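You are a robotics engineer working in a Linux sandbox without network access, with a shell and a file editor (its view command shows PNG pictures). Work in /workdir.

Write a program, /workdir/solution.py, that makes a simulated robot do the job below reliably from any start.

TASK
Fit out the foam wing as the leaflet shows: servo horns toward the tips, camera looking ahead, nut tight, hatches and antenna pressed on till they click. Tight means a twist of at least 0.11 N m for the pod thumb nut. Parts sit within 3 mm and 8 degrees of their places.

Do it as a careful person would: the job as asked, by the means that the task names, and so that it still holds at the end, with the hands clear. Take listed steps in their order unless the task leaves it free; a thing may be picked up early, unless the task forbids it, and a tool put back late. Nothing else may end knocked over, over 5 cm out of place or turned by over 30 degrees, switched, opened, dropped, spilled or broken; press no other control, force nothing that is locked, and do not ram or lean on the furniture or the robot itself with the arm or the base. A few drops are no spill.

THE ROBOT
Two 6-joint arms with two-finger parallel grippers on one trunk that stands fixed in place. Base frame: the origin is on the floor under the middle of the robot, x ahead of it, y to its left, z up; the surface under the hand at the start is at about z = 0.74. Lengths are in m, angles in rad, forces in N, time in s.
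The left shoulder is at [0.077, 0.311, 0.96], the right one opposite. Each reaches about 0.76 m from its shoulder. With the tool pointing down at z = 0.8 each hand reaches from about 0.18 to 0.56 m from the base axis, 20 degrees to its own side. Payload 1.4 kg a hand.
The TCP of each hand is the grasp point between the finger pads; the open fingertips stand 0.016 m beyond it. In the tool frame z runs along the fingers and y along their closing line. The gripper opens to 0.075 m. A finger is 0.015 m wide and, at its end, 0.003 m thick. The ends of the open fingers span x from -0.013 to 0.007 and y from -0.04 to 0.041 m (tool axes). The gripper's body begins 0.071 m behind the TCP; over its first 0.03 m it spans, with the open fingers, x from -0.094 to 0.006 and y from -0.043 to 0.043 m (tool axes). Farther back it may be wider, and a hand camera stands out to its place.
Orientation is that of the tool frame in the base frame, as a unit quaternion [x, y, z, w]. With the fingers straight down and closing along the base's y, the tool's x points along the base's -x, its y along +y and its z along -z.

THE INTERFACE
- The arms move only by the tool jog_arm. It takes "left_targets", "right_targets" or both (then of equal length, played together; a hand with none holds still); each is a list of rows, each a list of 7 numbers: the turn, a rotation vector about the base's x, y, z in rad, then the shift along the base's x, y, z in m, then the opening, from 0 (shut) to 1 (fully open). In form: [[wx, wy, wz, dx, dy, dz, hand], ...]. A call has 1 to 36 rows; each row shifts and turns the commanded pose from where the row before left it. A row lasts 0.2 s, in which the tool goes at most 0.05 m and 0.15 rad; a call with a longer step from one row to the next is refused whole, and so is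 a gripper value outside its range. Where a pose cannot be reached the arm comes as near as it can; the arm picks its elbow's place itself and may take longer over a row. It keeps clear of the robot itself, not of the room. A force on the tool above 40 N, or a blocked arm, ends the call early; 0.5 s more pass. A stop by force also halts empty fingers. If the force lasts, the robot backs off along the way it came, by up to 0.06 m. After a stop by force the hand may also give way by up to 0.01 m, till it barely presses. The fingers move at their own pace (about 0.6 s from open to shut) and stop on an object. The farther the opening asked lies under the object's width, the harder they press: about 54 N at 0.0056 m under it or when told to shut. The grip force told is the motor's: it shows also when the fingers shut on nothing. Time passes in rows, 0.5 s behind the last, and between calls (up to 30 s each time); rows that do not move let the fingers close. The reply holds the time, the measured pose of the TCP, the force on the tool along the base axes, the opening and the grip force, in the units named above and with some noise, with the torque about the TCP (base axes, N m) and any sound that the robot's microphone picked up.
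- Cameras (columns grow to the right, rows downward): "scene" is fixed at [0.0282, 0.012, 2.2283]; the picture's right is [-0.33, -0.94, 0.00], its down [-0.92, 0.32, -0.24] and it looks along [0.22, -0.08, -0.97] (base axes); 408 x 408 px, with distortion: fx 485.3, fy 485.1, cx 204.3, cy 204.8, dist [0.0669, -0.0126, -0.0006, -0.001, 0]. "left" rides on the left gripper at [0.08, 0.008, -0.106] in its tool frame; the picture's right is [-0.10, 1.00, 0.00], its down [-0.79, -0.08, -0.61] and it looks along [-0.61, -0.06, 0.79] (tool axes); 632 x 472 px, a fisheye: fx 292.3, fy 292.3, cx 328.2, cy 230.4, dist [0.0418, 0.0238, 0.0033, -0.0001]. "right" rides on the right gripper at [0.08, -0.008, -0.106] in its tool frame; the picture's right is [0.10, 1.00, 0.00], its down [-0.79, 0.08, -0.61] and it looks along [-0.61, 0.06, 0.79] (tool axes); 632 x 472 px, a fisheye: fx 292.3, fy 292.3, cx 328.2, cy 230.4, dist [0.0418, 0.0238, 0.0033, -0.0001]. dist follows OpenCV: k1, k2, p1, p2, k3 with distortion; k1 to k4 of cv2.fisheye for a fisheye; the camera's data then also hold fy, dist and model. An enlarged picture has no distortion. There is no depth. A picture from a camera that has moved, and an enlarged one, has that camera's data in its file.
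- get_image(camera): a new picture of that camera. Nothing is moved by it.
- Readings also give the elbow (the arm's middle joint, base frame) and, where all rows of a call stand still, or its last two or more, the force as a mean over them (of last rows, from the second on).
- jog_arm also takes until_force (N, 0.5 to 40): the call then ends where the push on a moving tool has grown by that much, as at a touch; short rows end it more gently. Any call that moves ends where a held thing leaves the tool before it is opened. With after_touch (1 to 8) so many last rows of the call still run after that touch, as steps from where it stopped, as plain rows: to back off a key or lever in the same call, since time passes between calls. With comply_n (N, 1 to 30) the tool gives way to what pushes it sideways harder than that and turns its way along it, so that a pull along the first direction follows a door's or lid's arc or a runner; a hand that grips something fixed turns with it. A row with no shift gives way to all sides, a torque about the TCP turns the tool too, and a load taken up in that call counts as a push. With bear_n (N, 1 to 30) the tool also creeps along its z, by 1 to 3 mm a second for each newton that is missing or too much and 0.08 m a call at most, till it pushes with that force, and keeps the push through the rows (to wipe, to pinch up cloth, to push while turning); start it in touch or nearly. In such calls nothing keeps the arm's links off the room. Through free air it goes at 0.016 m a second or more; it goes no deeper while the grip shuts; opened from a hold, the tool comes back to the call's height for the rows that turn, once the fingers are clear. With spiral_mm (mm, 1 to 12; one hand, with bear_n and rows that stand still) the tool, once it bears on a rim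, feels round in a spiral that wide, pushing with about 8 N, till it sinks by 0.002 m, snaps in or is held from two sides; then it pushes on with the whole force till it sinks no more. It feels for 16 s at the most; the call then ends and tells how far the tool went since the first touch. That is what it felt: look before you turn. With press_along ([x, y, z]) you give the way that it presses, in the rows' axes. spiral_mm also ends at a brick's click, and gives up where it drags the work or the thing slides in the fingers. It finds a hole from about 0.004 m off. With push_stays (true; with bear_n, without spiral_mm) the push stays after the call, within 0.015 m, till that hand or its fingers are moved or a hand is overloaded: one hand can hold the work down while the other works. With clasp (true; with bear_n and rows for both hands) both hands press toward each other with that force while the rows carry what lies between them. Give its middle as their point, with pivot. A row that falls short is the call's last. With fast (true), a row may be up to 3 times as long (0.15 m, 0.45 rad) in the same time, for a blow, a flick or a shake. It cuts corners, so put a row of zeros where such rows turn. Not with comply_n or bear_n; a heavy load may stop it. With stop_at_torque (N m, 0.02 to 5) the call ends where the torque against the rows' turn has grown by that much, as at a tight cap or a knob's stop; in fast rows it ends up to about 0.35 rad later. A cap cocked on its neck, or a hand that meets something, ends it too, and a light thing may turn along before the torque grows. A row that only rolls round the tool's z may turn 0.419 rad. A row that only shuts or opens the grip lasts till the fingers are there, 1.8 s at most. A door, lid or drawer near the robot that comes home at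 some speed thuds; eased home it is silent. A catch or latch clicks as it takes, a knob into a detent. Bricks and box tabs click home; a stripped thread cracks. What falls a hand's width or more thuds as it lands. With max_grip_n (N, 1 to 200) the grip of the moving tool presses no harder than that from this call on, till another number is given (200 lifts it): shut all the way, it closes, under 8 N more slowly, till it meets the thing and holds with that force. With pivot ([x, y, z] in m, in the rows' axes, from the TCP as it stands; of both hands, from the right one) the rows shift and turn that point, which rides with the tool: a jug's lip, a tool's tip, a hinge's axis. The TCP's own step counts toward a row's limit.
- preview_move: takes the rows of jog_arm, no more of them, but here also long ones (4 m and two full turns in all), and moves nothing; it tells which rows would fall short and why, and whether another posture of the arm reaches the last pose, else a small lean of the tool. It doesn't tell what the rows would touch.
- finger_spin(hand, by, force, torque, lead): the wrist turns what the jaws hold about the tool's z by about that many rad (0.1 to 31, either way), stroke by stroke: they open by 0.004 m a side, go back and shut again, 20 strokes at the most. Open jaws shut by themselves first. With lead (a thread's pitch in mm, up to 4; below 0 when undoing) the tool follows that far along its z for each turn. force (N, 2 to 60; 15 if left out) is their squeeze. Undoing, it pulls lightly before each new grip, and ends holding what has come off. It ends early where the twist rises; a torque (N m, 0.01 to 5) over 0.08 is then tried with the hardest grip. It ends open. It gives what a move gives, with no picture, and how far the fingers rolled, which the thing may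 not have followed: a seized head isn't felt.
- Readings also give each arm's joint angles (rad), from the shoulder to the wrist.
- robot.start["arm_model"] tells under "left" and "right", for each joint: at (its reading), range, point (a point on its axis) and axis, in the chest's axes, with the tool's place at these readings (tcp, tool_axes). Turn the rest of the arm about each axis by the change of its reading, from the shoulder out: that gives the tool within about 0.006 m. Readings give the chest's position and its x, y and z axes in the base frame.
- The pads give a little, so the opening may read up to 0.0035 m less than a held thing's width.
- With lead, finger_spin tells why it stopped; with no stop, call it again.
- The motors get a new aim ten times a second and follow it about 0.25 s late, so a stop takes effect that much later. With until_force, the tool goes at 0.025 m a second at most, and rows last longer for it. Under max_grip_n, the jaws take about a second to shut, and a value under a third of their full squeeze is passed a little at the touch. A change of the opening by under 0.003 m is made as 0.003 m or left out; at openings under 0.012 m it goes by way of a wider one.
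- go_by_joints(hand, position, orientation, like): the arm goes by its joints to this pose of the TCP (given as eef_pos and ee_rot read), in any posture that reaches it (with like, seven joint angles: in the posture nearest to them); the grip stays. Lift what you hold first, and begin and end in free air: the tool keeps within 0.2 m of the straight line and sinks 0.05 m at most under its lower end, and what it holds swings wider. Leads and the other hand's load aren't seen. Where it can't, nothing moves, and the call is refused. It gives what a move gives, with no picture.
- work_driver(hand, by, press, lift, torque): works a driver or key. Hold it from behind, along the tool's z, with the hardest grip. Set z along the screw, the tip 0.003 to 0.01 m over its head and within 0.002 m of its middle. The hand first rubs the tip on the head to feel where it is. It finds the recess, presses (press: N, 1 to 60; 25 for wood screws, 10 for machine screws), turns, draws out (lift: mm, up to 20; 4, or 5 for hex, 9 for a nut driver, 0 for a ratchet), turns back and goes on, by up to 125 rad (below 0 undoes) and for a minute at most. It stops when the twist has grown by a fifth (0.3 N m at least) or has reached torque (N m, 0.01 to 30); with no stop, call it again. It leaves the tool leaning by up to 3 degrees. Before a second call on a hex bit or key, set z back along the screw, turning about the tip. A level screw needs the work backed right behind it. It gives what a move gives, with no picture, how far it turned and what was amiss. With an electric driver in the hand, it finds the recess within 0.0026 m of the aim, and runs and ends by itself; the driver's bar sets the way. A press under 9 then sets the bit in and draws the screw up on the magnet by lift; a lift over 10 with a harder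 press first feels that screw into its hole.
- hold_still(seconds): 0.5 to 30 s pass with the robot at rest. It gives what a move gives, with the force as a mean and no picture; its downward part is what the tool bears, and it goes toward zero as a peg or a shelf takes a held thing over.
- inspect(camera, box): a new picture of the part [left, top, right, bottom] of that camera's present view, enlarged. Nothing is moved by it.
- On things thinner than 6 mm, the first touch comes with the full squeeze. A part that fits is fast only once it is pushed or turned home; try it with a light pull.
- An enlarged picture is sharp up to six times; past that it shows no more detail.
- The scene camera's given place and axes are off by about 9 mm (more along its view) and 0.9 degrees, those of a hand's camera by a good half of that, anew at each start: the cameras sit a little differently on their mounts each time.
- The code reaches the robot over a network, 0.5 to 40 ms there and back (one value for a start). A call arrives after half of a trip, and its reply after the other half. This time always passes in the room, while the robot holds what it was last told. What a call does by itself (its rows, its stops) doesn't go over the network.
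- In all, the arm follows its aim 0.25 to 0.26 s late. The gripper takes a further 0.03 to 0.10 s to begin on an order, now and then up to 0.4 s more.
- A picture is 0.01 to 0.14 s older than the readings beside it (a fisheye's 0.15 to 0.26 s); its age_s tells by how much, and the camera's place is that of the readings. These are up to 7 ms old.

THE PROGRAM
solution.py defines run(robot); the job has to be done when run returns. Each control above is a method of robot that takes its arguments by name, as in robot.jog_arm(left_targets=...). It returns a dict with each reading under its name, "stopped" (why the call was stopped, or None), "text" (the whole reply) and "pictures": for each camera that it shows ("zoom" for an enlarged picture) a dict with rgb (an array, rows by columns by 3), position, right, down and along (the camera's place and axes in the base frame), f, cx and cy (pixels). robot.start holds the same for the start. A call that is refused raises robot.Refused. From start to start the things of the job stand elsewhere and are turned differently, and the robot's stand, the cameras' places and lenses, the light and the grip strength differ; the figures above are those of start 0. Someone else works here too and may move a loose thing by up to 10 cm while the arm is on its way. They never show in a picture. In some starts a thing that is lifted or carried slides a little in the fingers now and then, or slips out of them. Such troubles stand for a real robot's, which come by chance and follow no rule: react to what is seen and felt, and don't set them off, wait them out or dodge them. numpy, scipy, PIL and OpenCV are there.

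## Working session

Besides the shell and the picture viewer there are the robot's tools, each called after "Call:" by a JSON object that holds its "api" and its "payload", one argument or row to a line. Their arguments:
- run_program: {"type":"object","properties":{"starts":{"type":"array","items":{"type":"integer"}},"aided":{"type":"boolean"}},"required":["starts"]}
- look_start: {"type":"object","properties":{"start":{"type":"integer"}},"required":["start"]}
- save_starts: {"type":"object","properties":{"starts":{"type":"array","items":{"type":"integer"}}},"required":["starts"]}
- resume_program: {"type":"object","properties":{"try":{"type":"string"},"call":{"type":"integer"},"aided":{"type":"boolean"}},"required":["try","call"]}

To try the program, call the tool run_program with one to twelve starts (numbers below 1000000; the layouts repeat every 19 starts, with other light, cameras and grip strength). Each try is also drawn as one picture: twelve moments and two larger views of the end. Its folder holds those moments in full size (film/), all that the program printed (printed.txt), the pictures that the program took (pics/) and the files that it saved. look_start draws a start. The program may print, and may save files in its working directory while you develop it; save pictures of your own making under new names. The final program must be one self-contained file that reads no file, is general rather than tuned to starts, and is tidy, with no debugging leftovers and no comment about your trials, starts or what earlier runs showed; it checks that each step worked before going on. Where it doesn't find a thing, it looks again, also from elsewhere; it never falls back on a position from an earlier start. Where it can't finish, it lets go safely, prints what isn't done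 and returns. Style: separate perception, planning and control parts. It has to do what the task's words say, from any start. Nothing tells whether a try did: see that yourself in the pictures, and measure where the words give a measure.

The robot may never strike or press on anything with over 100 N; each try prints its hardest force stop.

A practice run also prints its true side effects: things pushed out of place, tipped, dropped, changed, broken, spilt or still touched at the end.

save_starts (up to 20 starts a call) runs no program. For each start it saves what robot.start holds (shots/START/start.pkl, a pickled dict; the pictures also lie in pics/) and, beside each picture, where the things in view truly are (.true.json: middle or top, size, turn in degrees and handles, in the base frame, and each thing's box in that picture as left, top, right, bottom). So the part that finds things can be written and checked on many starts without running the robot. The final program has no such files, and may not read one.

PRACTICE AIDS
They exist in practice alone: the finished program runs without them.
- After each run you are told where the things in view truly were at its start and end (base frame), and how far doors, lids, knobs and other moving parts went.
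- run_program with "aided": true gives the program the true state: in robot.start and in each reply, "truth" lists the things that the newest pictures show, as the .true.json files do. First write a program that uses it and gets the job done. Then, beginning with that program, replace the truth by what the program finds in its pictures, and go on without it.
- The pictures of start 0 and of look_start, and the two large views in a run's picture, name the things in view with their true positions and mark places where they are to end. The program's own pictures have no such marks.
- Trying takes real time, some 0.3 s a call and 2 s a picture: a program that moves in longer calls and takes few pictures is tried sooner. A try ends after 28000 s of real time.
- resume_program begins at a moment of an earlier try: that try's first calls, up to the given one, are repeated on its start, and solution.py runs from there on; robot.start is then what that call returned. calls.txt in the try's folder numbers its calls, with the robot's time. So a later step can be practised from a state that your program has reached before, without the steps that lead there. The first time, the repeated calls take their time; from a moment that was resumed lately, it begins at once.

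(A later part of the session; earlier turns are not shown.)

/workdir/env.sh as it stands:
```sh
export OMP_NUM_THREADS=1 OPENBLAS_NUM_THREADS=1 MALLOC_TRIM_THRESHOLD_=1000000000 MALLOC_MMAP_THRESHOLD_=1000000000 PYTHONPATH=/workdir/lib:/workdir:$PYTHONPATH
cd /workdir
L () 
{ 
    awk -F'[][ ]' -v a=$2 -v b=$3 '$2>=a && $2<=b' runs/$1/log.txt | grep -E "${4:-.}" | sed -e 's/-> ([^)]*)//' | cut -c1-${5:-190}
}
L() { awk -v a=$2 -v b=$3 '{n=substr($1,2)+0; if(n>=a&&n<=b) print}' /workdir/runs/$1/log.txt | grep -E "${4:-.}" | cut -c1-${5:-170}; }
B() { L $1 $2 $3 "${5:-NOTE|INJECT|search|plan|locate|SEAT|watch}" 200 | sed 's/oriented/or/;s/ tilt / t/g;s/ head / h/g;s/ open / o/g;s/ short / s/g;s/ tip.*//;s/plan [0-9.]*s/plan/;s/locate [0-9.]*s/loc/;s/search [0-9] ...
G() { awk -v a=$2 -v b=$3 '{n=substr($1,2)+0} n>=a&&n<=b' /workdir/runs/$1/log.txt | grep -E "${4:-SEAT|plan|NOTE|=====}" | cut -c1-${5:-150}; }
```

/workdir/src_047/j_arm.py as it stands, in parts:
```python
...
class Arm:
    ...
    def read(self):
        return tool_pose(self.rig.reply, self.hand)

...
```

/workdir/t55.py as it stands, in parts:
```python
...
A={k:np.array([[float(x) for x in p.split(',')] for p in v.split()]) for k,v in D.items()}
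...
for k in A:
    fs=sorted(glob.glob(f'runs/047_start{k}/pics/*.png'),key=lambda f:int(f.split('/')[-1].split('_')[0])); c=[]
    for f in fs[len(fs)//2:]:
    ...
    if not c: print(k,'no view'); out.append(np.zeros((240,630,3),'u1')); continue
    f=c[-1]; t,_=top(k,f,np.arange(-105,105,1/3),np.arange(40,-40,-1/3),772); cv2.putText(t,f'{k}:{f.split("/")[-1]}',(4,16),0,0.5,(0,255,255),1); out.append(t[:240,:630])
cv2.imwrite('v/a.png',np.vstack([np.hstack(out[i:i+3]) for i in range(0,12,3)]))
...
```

View /workdir/v/a.png

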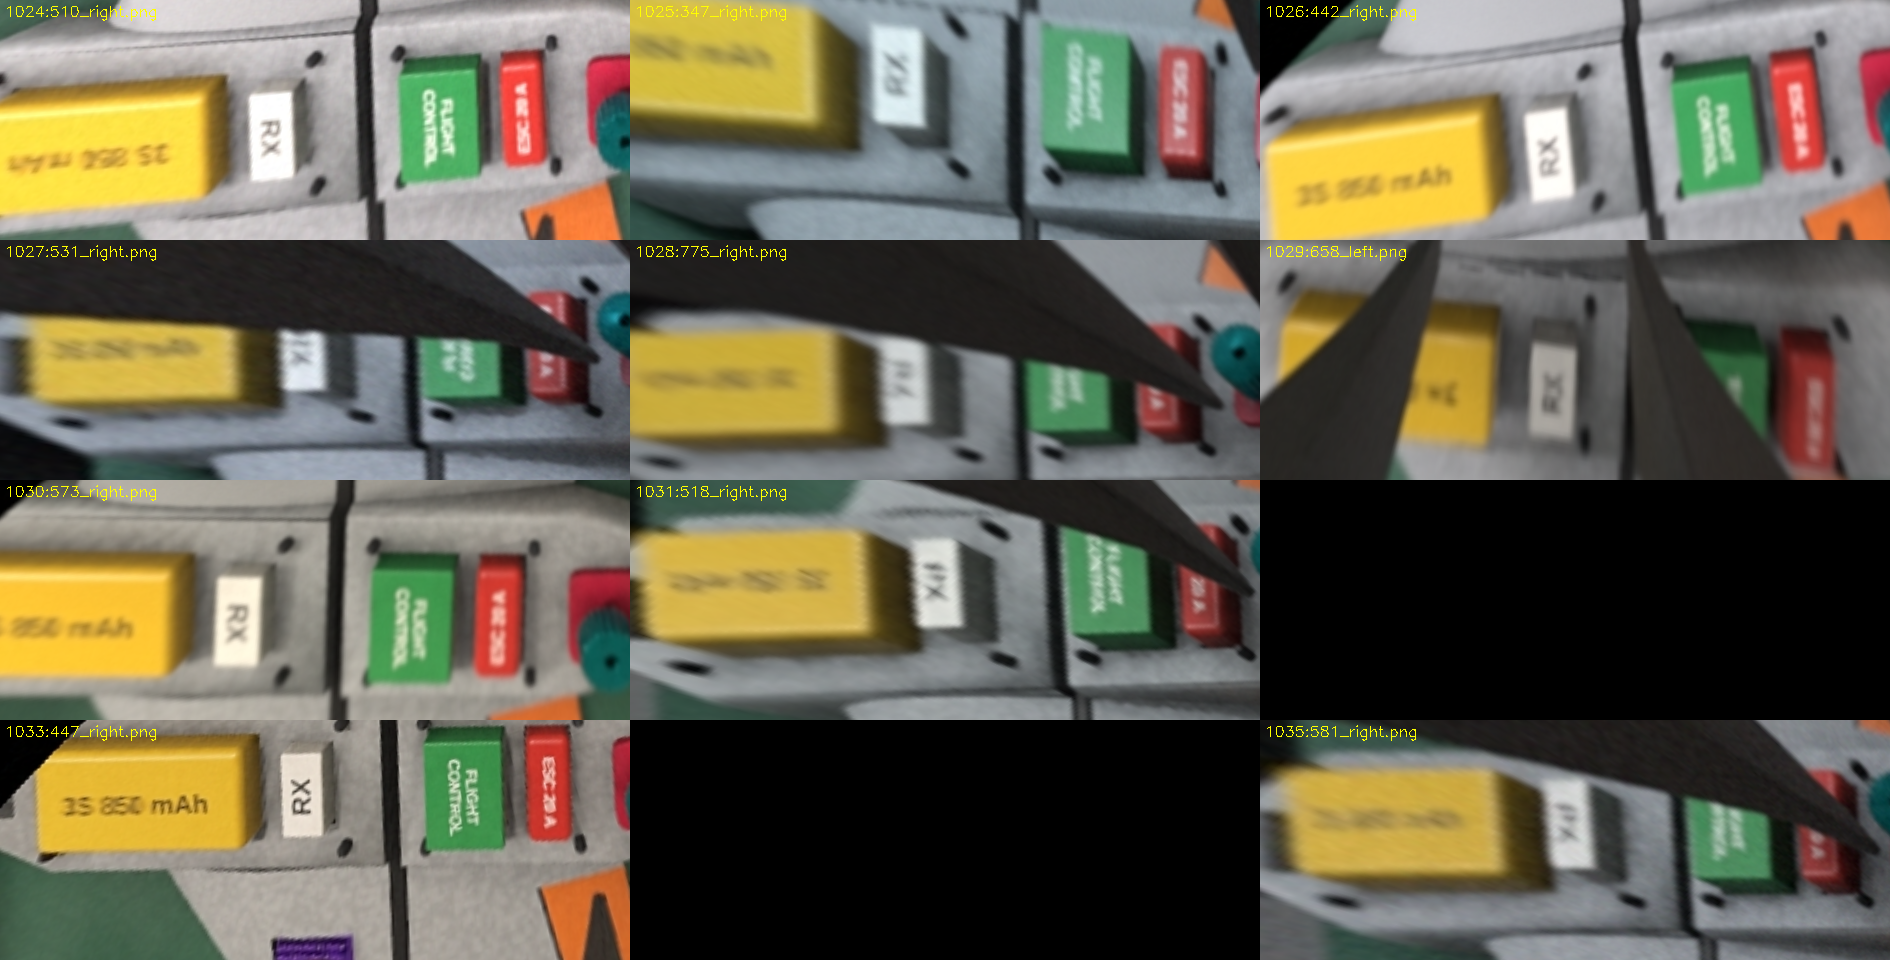

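View /workdir/v/b.png

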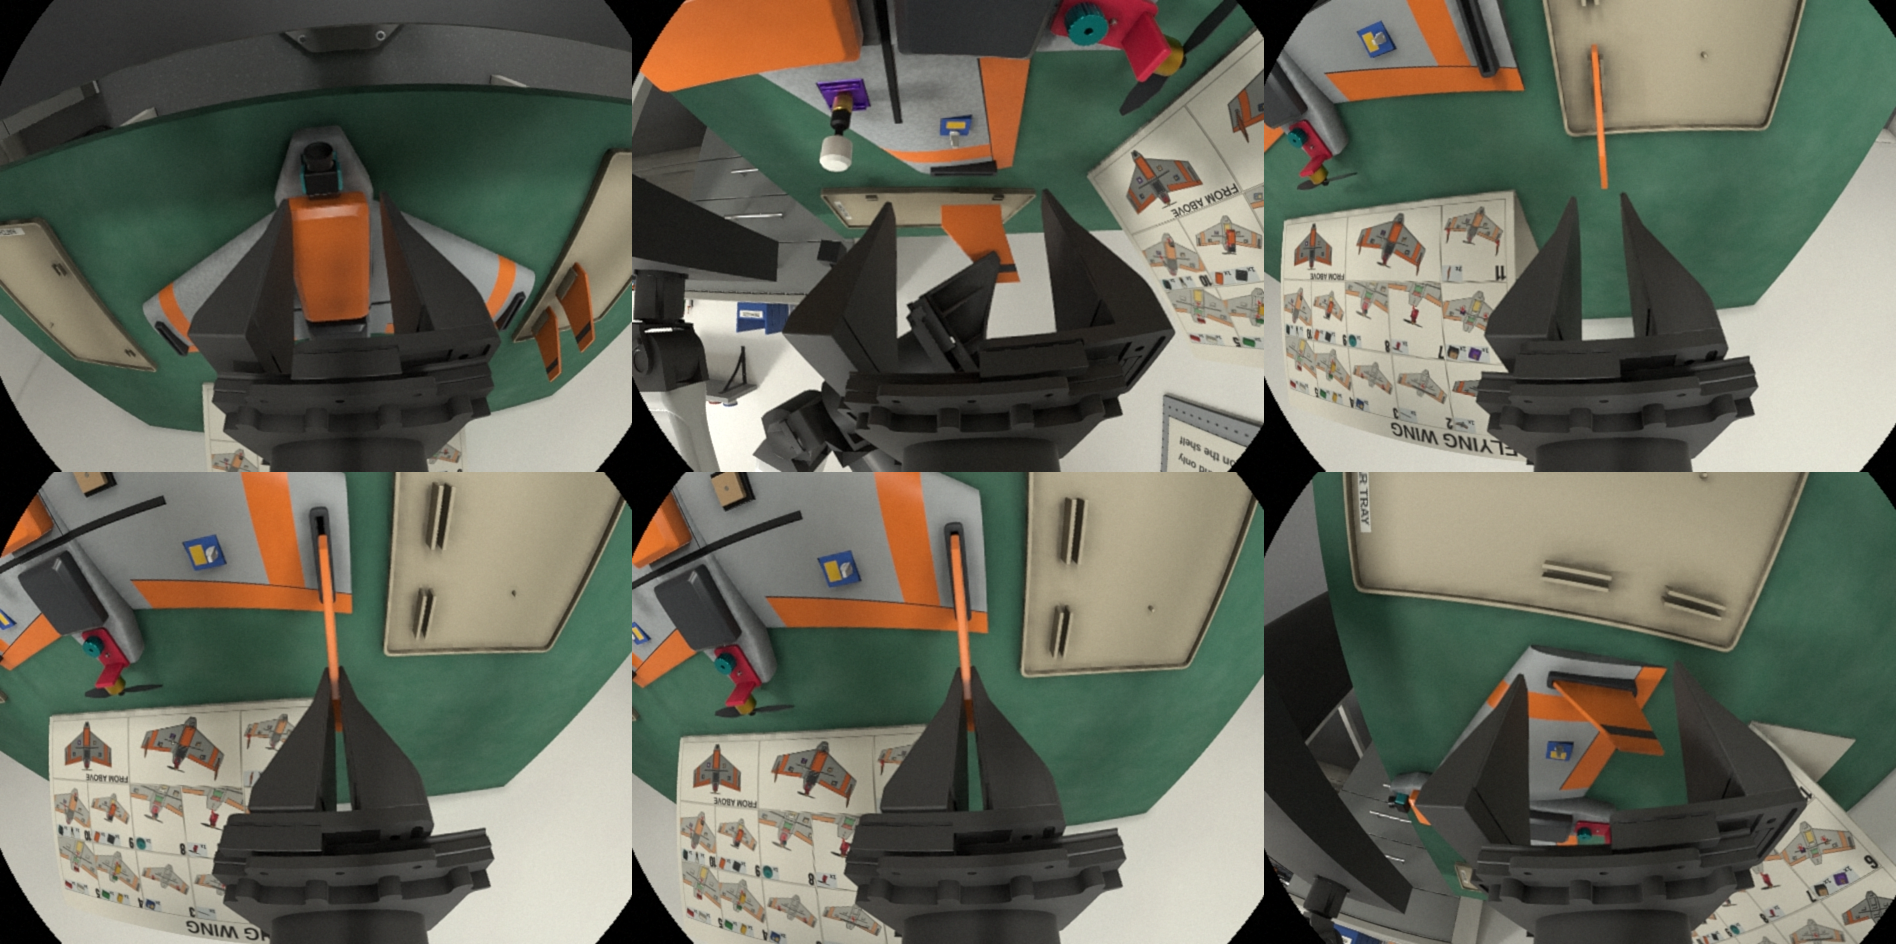

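```bash
cd /workdir; source env.sh; python3 - <<'E'
s=open('t55.py').read()
exec(s[:s.index('rel=[]')])
# rigid fit of each run to the mean layout
P=np.array([a[:,:2] for a in A.values()]); M=P[0]-P[0,0]
for _ in range(4):
    Q=[]
    for p in P:
        ok=~np.isnan(p[:,0]); a,b=p[ok]-p[ok].mean(0),M[ok]-M[ok].mean(0); h=np.arctan2((a[:,0]*b[:,1]-a[:,1]*b[:,0]).sum(),(a*b).sum())
        Q.append((p-p[ok].mean(0))@np.array([[np.cos(h),np.sin(h)],[-np.sin(h),np.cos(h)]])+M[ok].mean(0))
    M=np.nanmean(Q,0)
e=np.linalg.norm(np.array(Q)-M,axis=-1); print(dict(zip(['wing']+names,np.nanmax(e,0).round(1).tolist())))
print({k:round(float(np.linalg.norm(a[0,:2]-np.array(s0))),0) for (k,a),s0 in zip(A.items(),[(353,-169),(336,31),(391,-112),(381,-70),(433,-173),(446,-122),(413,-72),(418,-121),(459,-18),(344,-67),(471,-30),(404,-122)])})
out=[]
for k in (1032,1034):
    fs=sorted(glob.glob(f'runs/047_start{k}/pics/*.png'),key=lambda f:int(f.split('/')[-1].split('_')[0])); c=[]
    for f in fs[len(fs)//2:]:
        if 'scene' in f: continue
        im=cv2.imread(f); H,S,V=cv2.cvtColor(im,cv2.COLOR_BGR2HSV).astype(int).transpose(2,0,1)
        if ((H>20)&(H<33)&(S>150)&(V>110)).mean()>0.008 and ((H>55)&(H<78)&(S>140)&(V>100)).mean()>0.002: c.append(f)
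    print(k,[f.split('/')[-1] for f in c])
    z=[f for f in c if 'zoom' in f] or c
    for f in [z[-1],c[len(c)//2],c[-1]]:
        im=cv2.imread(f); q=620/max(im.shape[:2]); im=cv2.resize(im,None,fx=q,fy=q); im=np.pad(im,((0,620-im.shape[0]),(0,620-im.shape[1]),(0,0))); cv2.putText(im,f'{k}:{f.split("/")[-1]}',(4,16),0,0.5,(0,255,255),1); out.append(im)
cv2.imwrite('v/a.png',np.vstack([np.hstack(out[:3]),np.hstack(out[3:])]))
E
```

```text
{'wing': 0.6, 'spar': 0.7, 'camera': 1.2, 'satellite': 0.9, 'vtx': 1.0, 'servoL': 1.1, 'servoR': 1.3, 'finL': 1.7, 'finR': 0.7, 'pod': 0.7, 'nose': 0.6, 'tail': 0.6, 'nut': 0.5, 'antenna': 1.0}
{1024: 9.0, 1025: 14.0, 1026: 6.0, 1027: 18.0, 1028: 75.0, 1029: 71.0, 1030: 45.0, 1031: 33.0, 1032: 97.0, 1033: 12.0, 1034: 91.0, 1035: 22.0}
1032 ['426_right.png', '431_right.png']
1034 ['427_right.png', '431_right.png']
```

View /workdir/v/a.png

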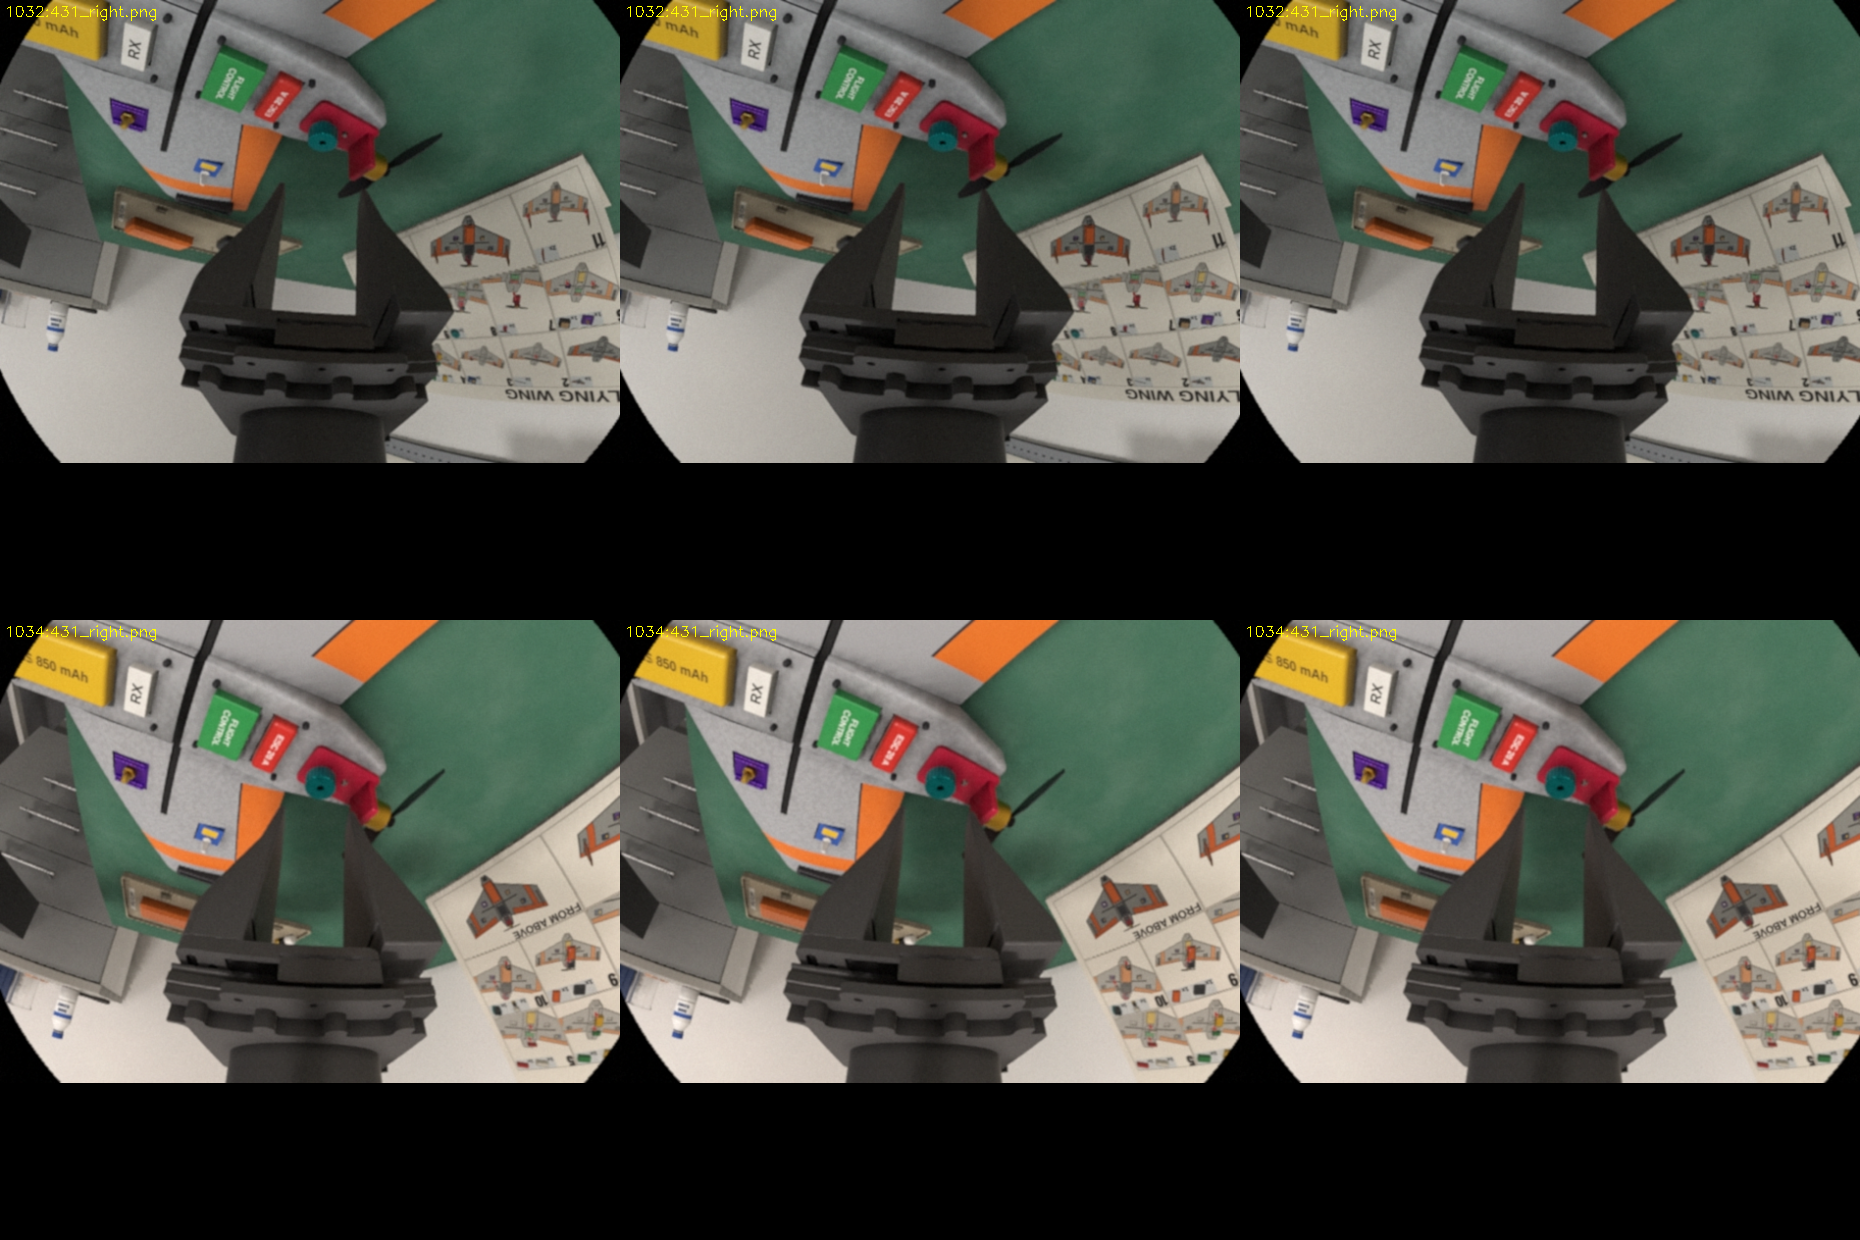

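```bash
cd /workdir; cmp solution.py runs/047_start1035/solution.py && echo "solution.py is the file that ran"; grep -n "#" solution.py | grep -iE "start [0-9]|trial|run 0|earlier|debug|tried|layout" | head; grep -nE "open\(|pickle|truth|imwrite|imread|sleep" solution.py | head; grep -n "stop_at_torque\|torque=" solution.py | cut -c1-170
```

```text
solution.py is the file that ran
2747:        time.sleep(0.35)        # pictures are older than the readings
3376:                stopped = arm.move(*stroke, swing=0.05, stop_at_torque=TIGHT)
3378:                stopped = arm.move(*stroke, stop_at_torque=2 * TIGHT, **{"bear_n": 3} if stalled else {"swing": 0.25, "fast": True})
```

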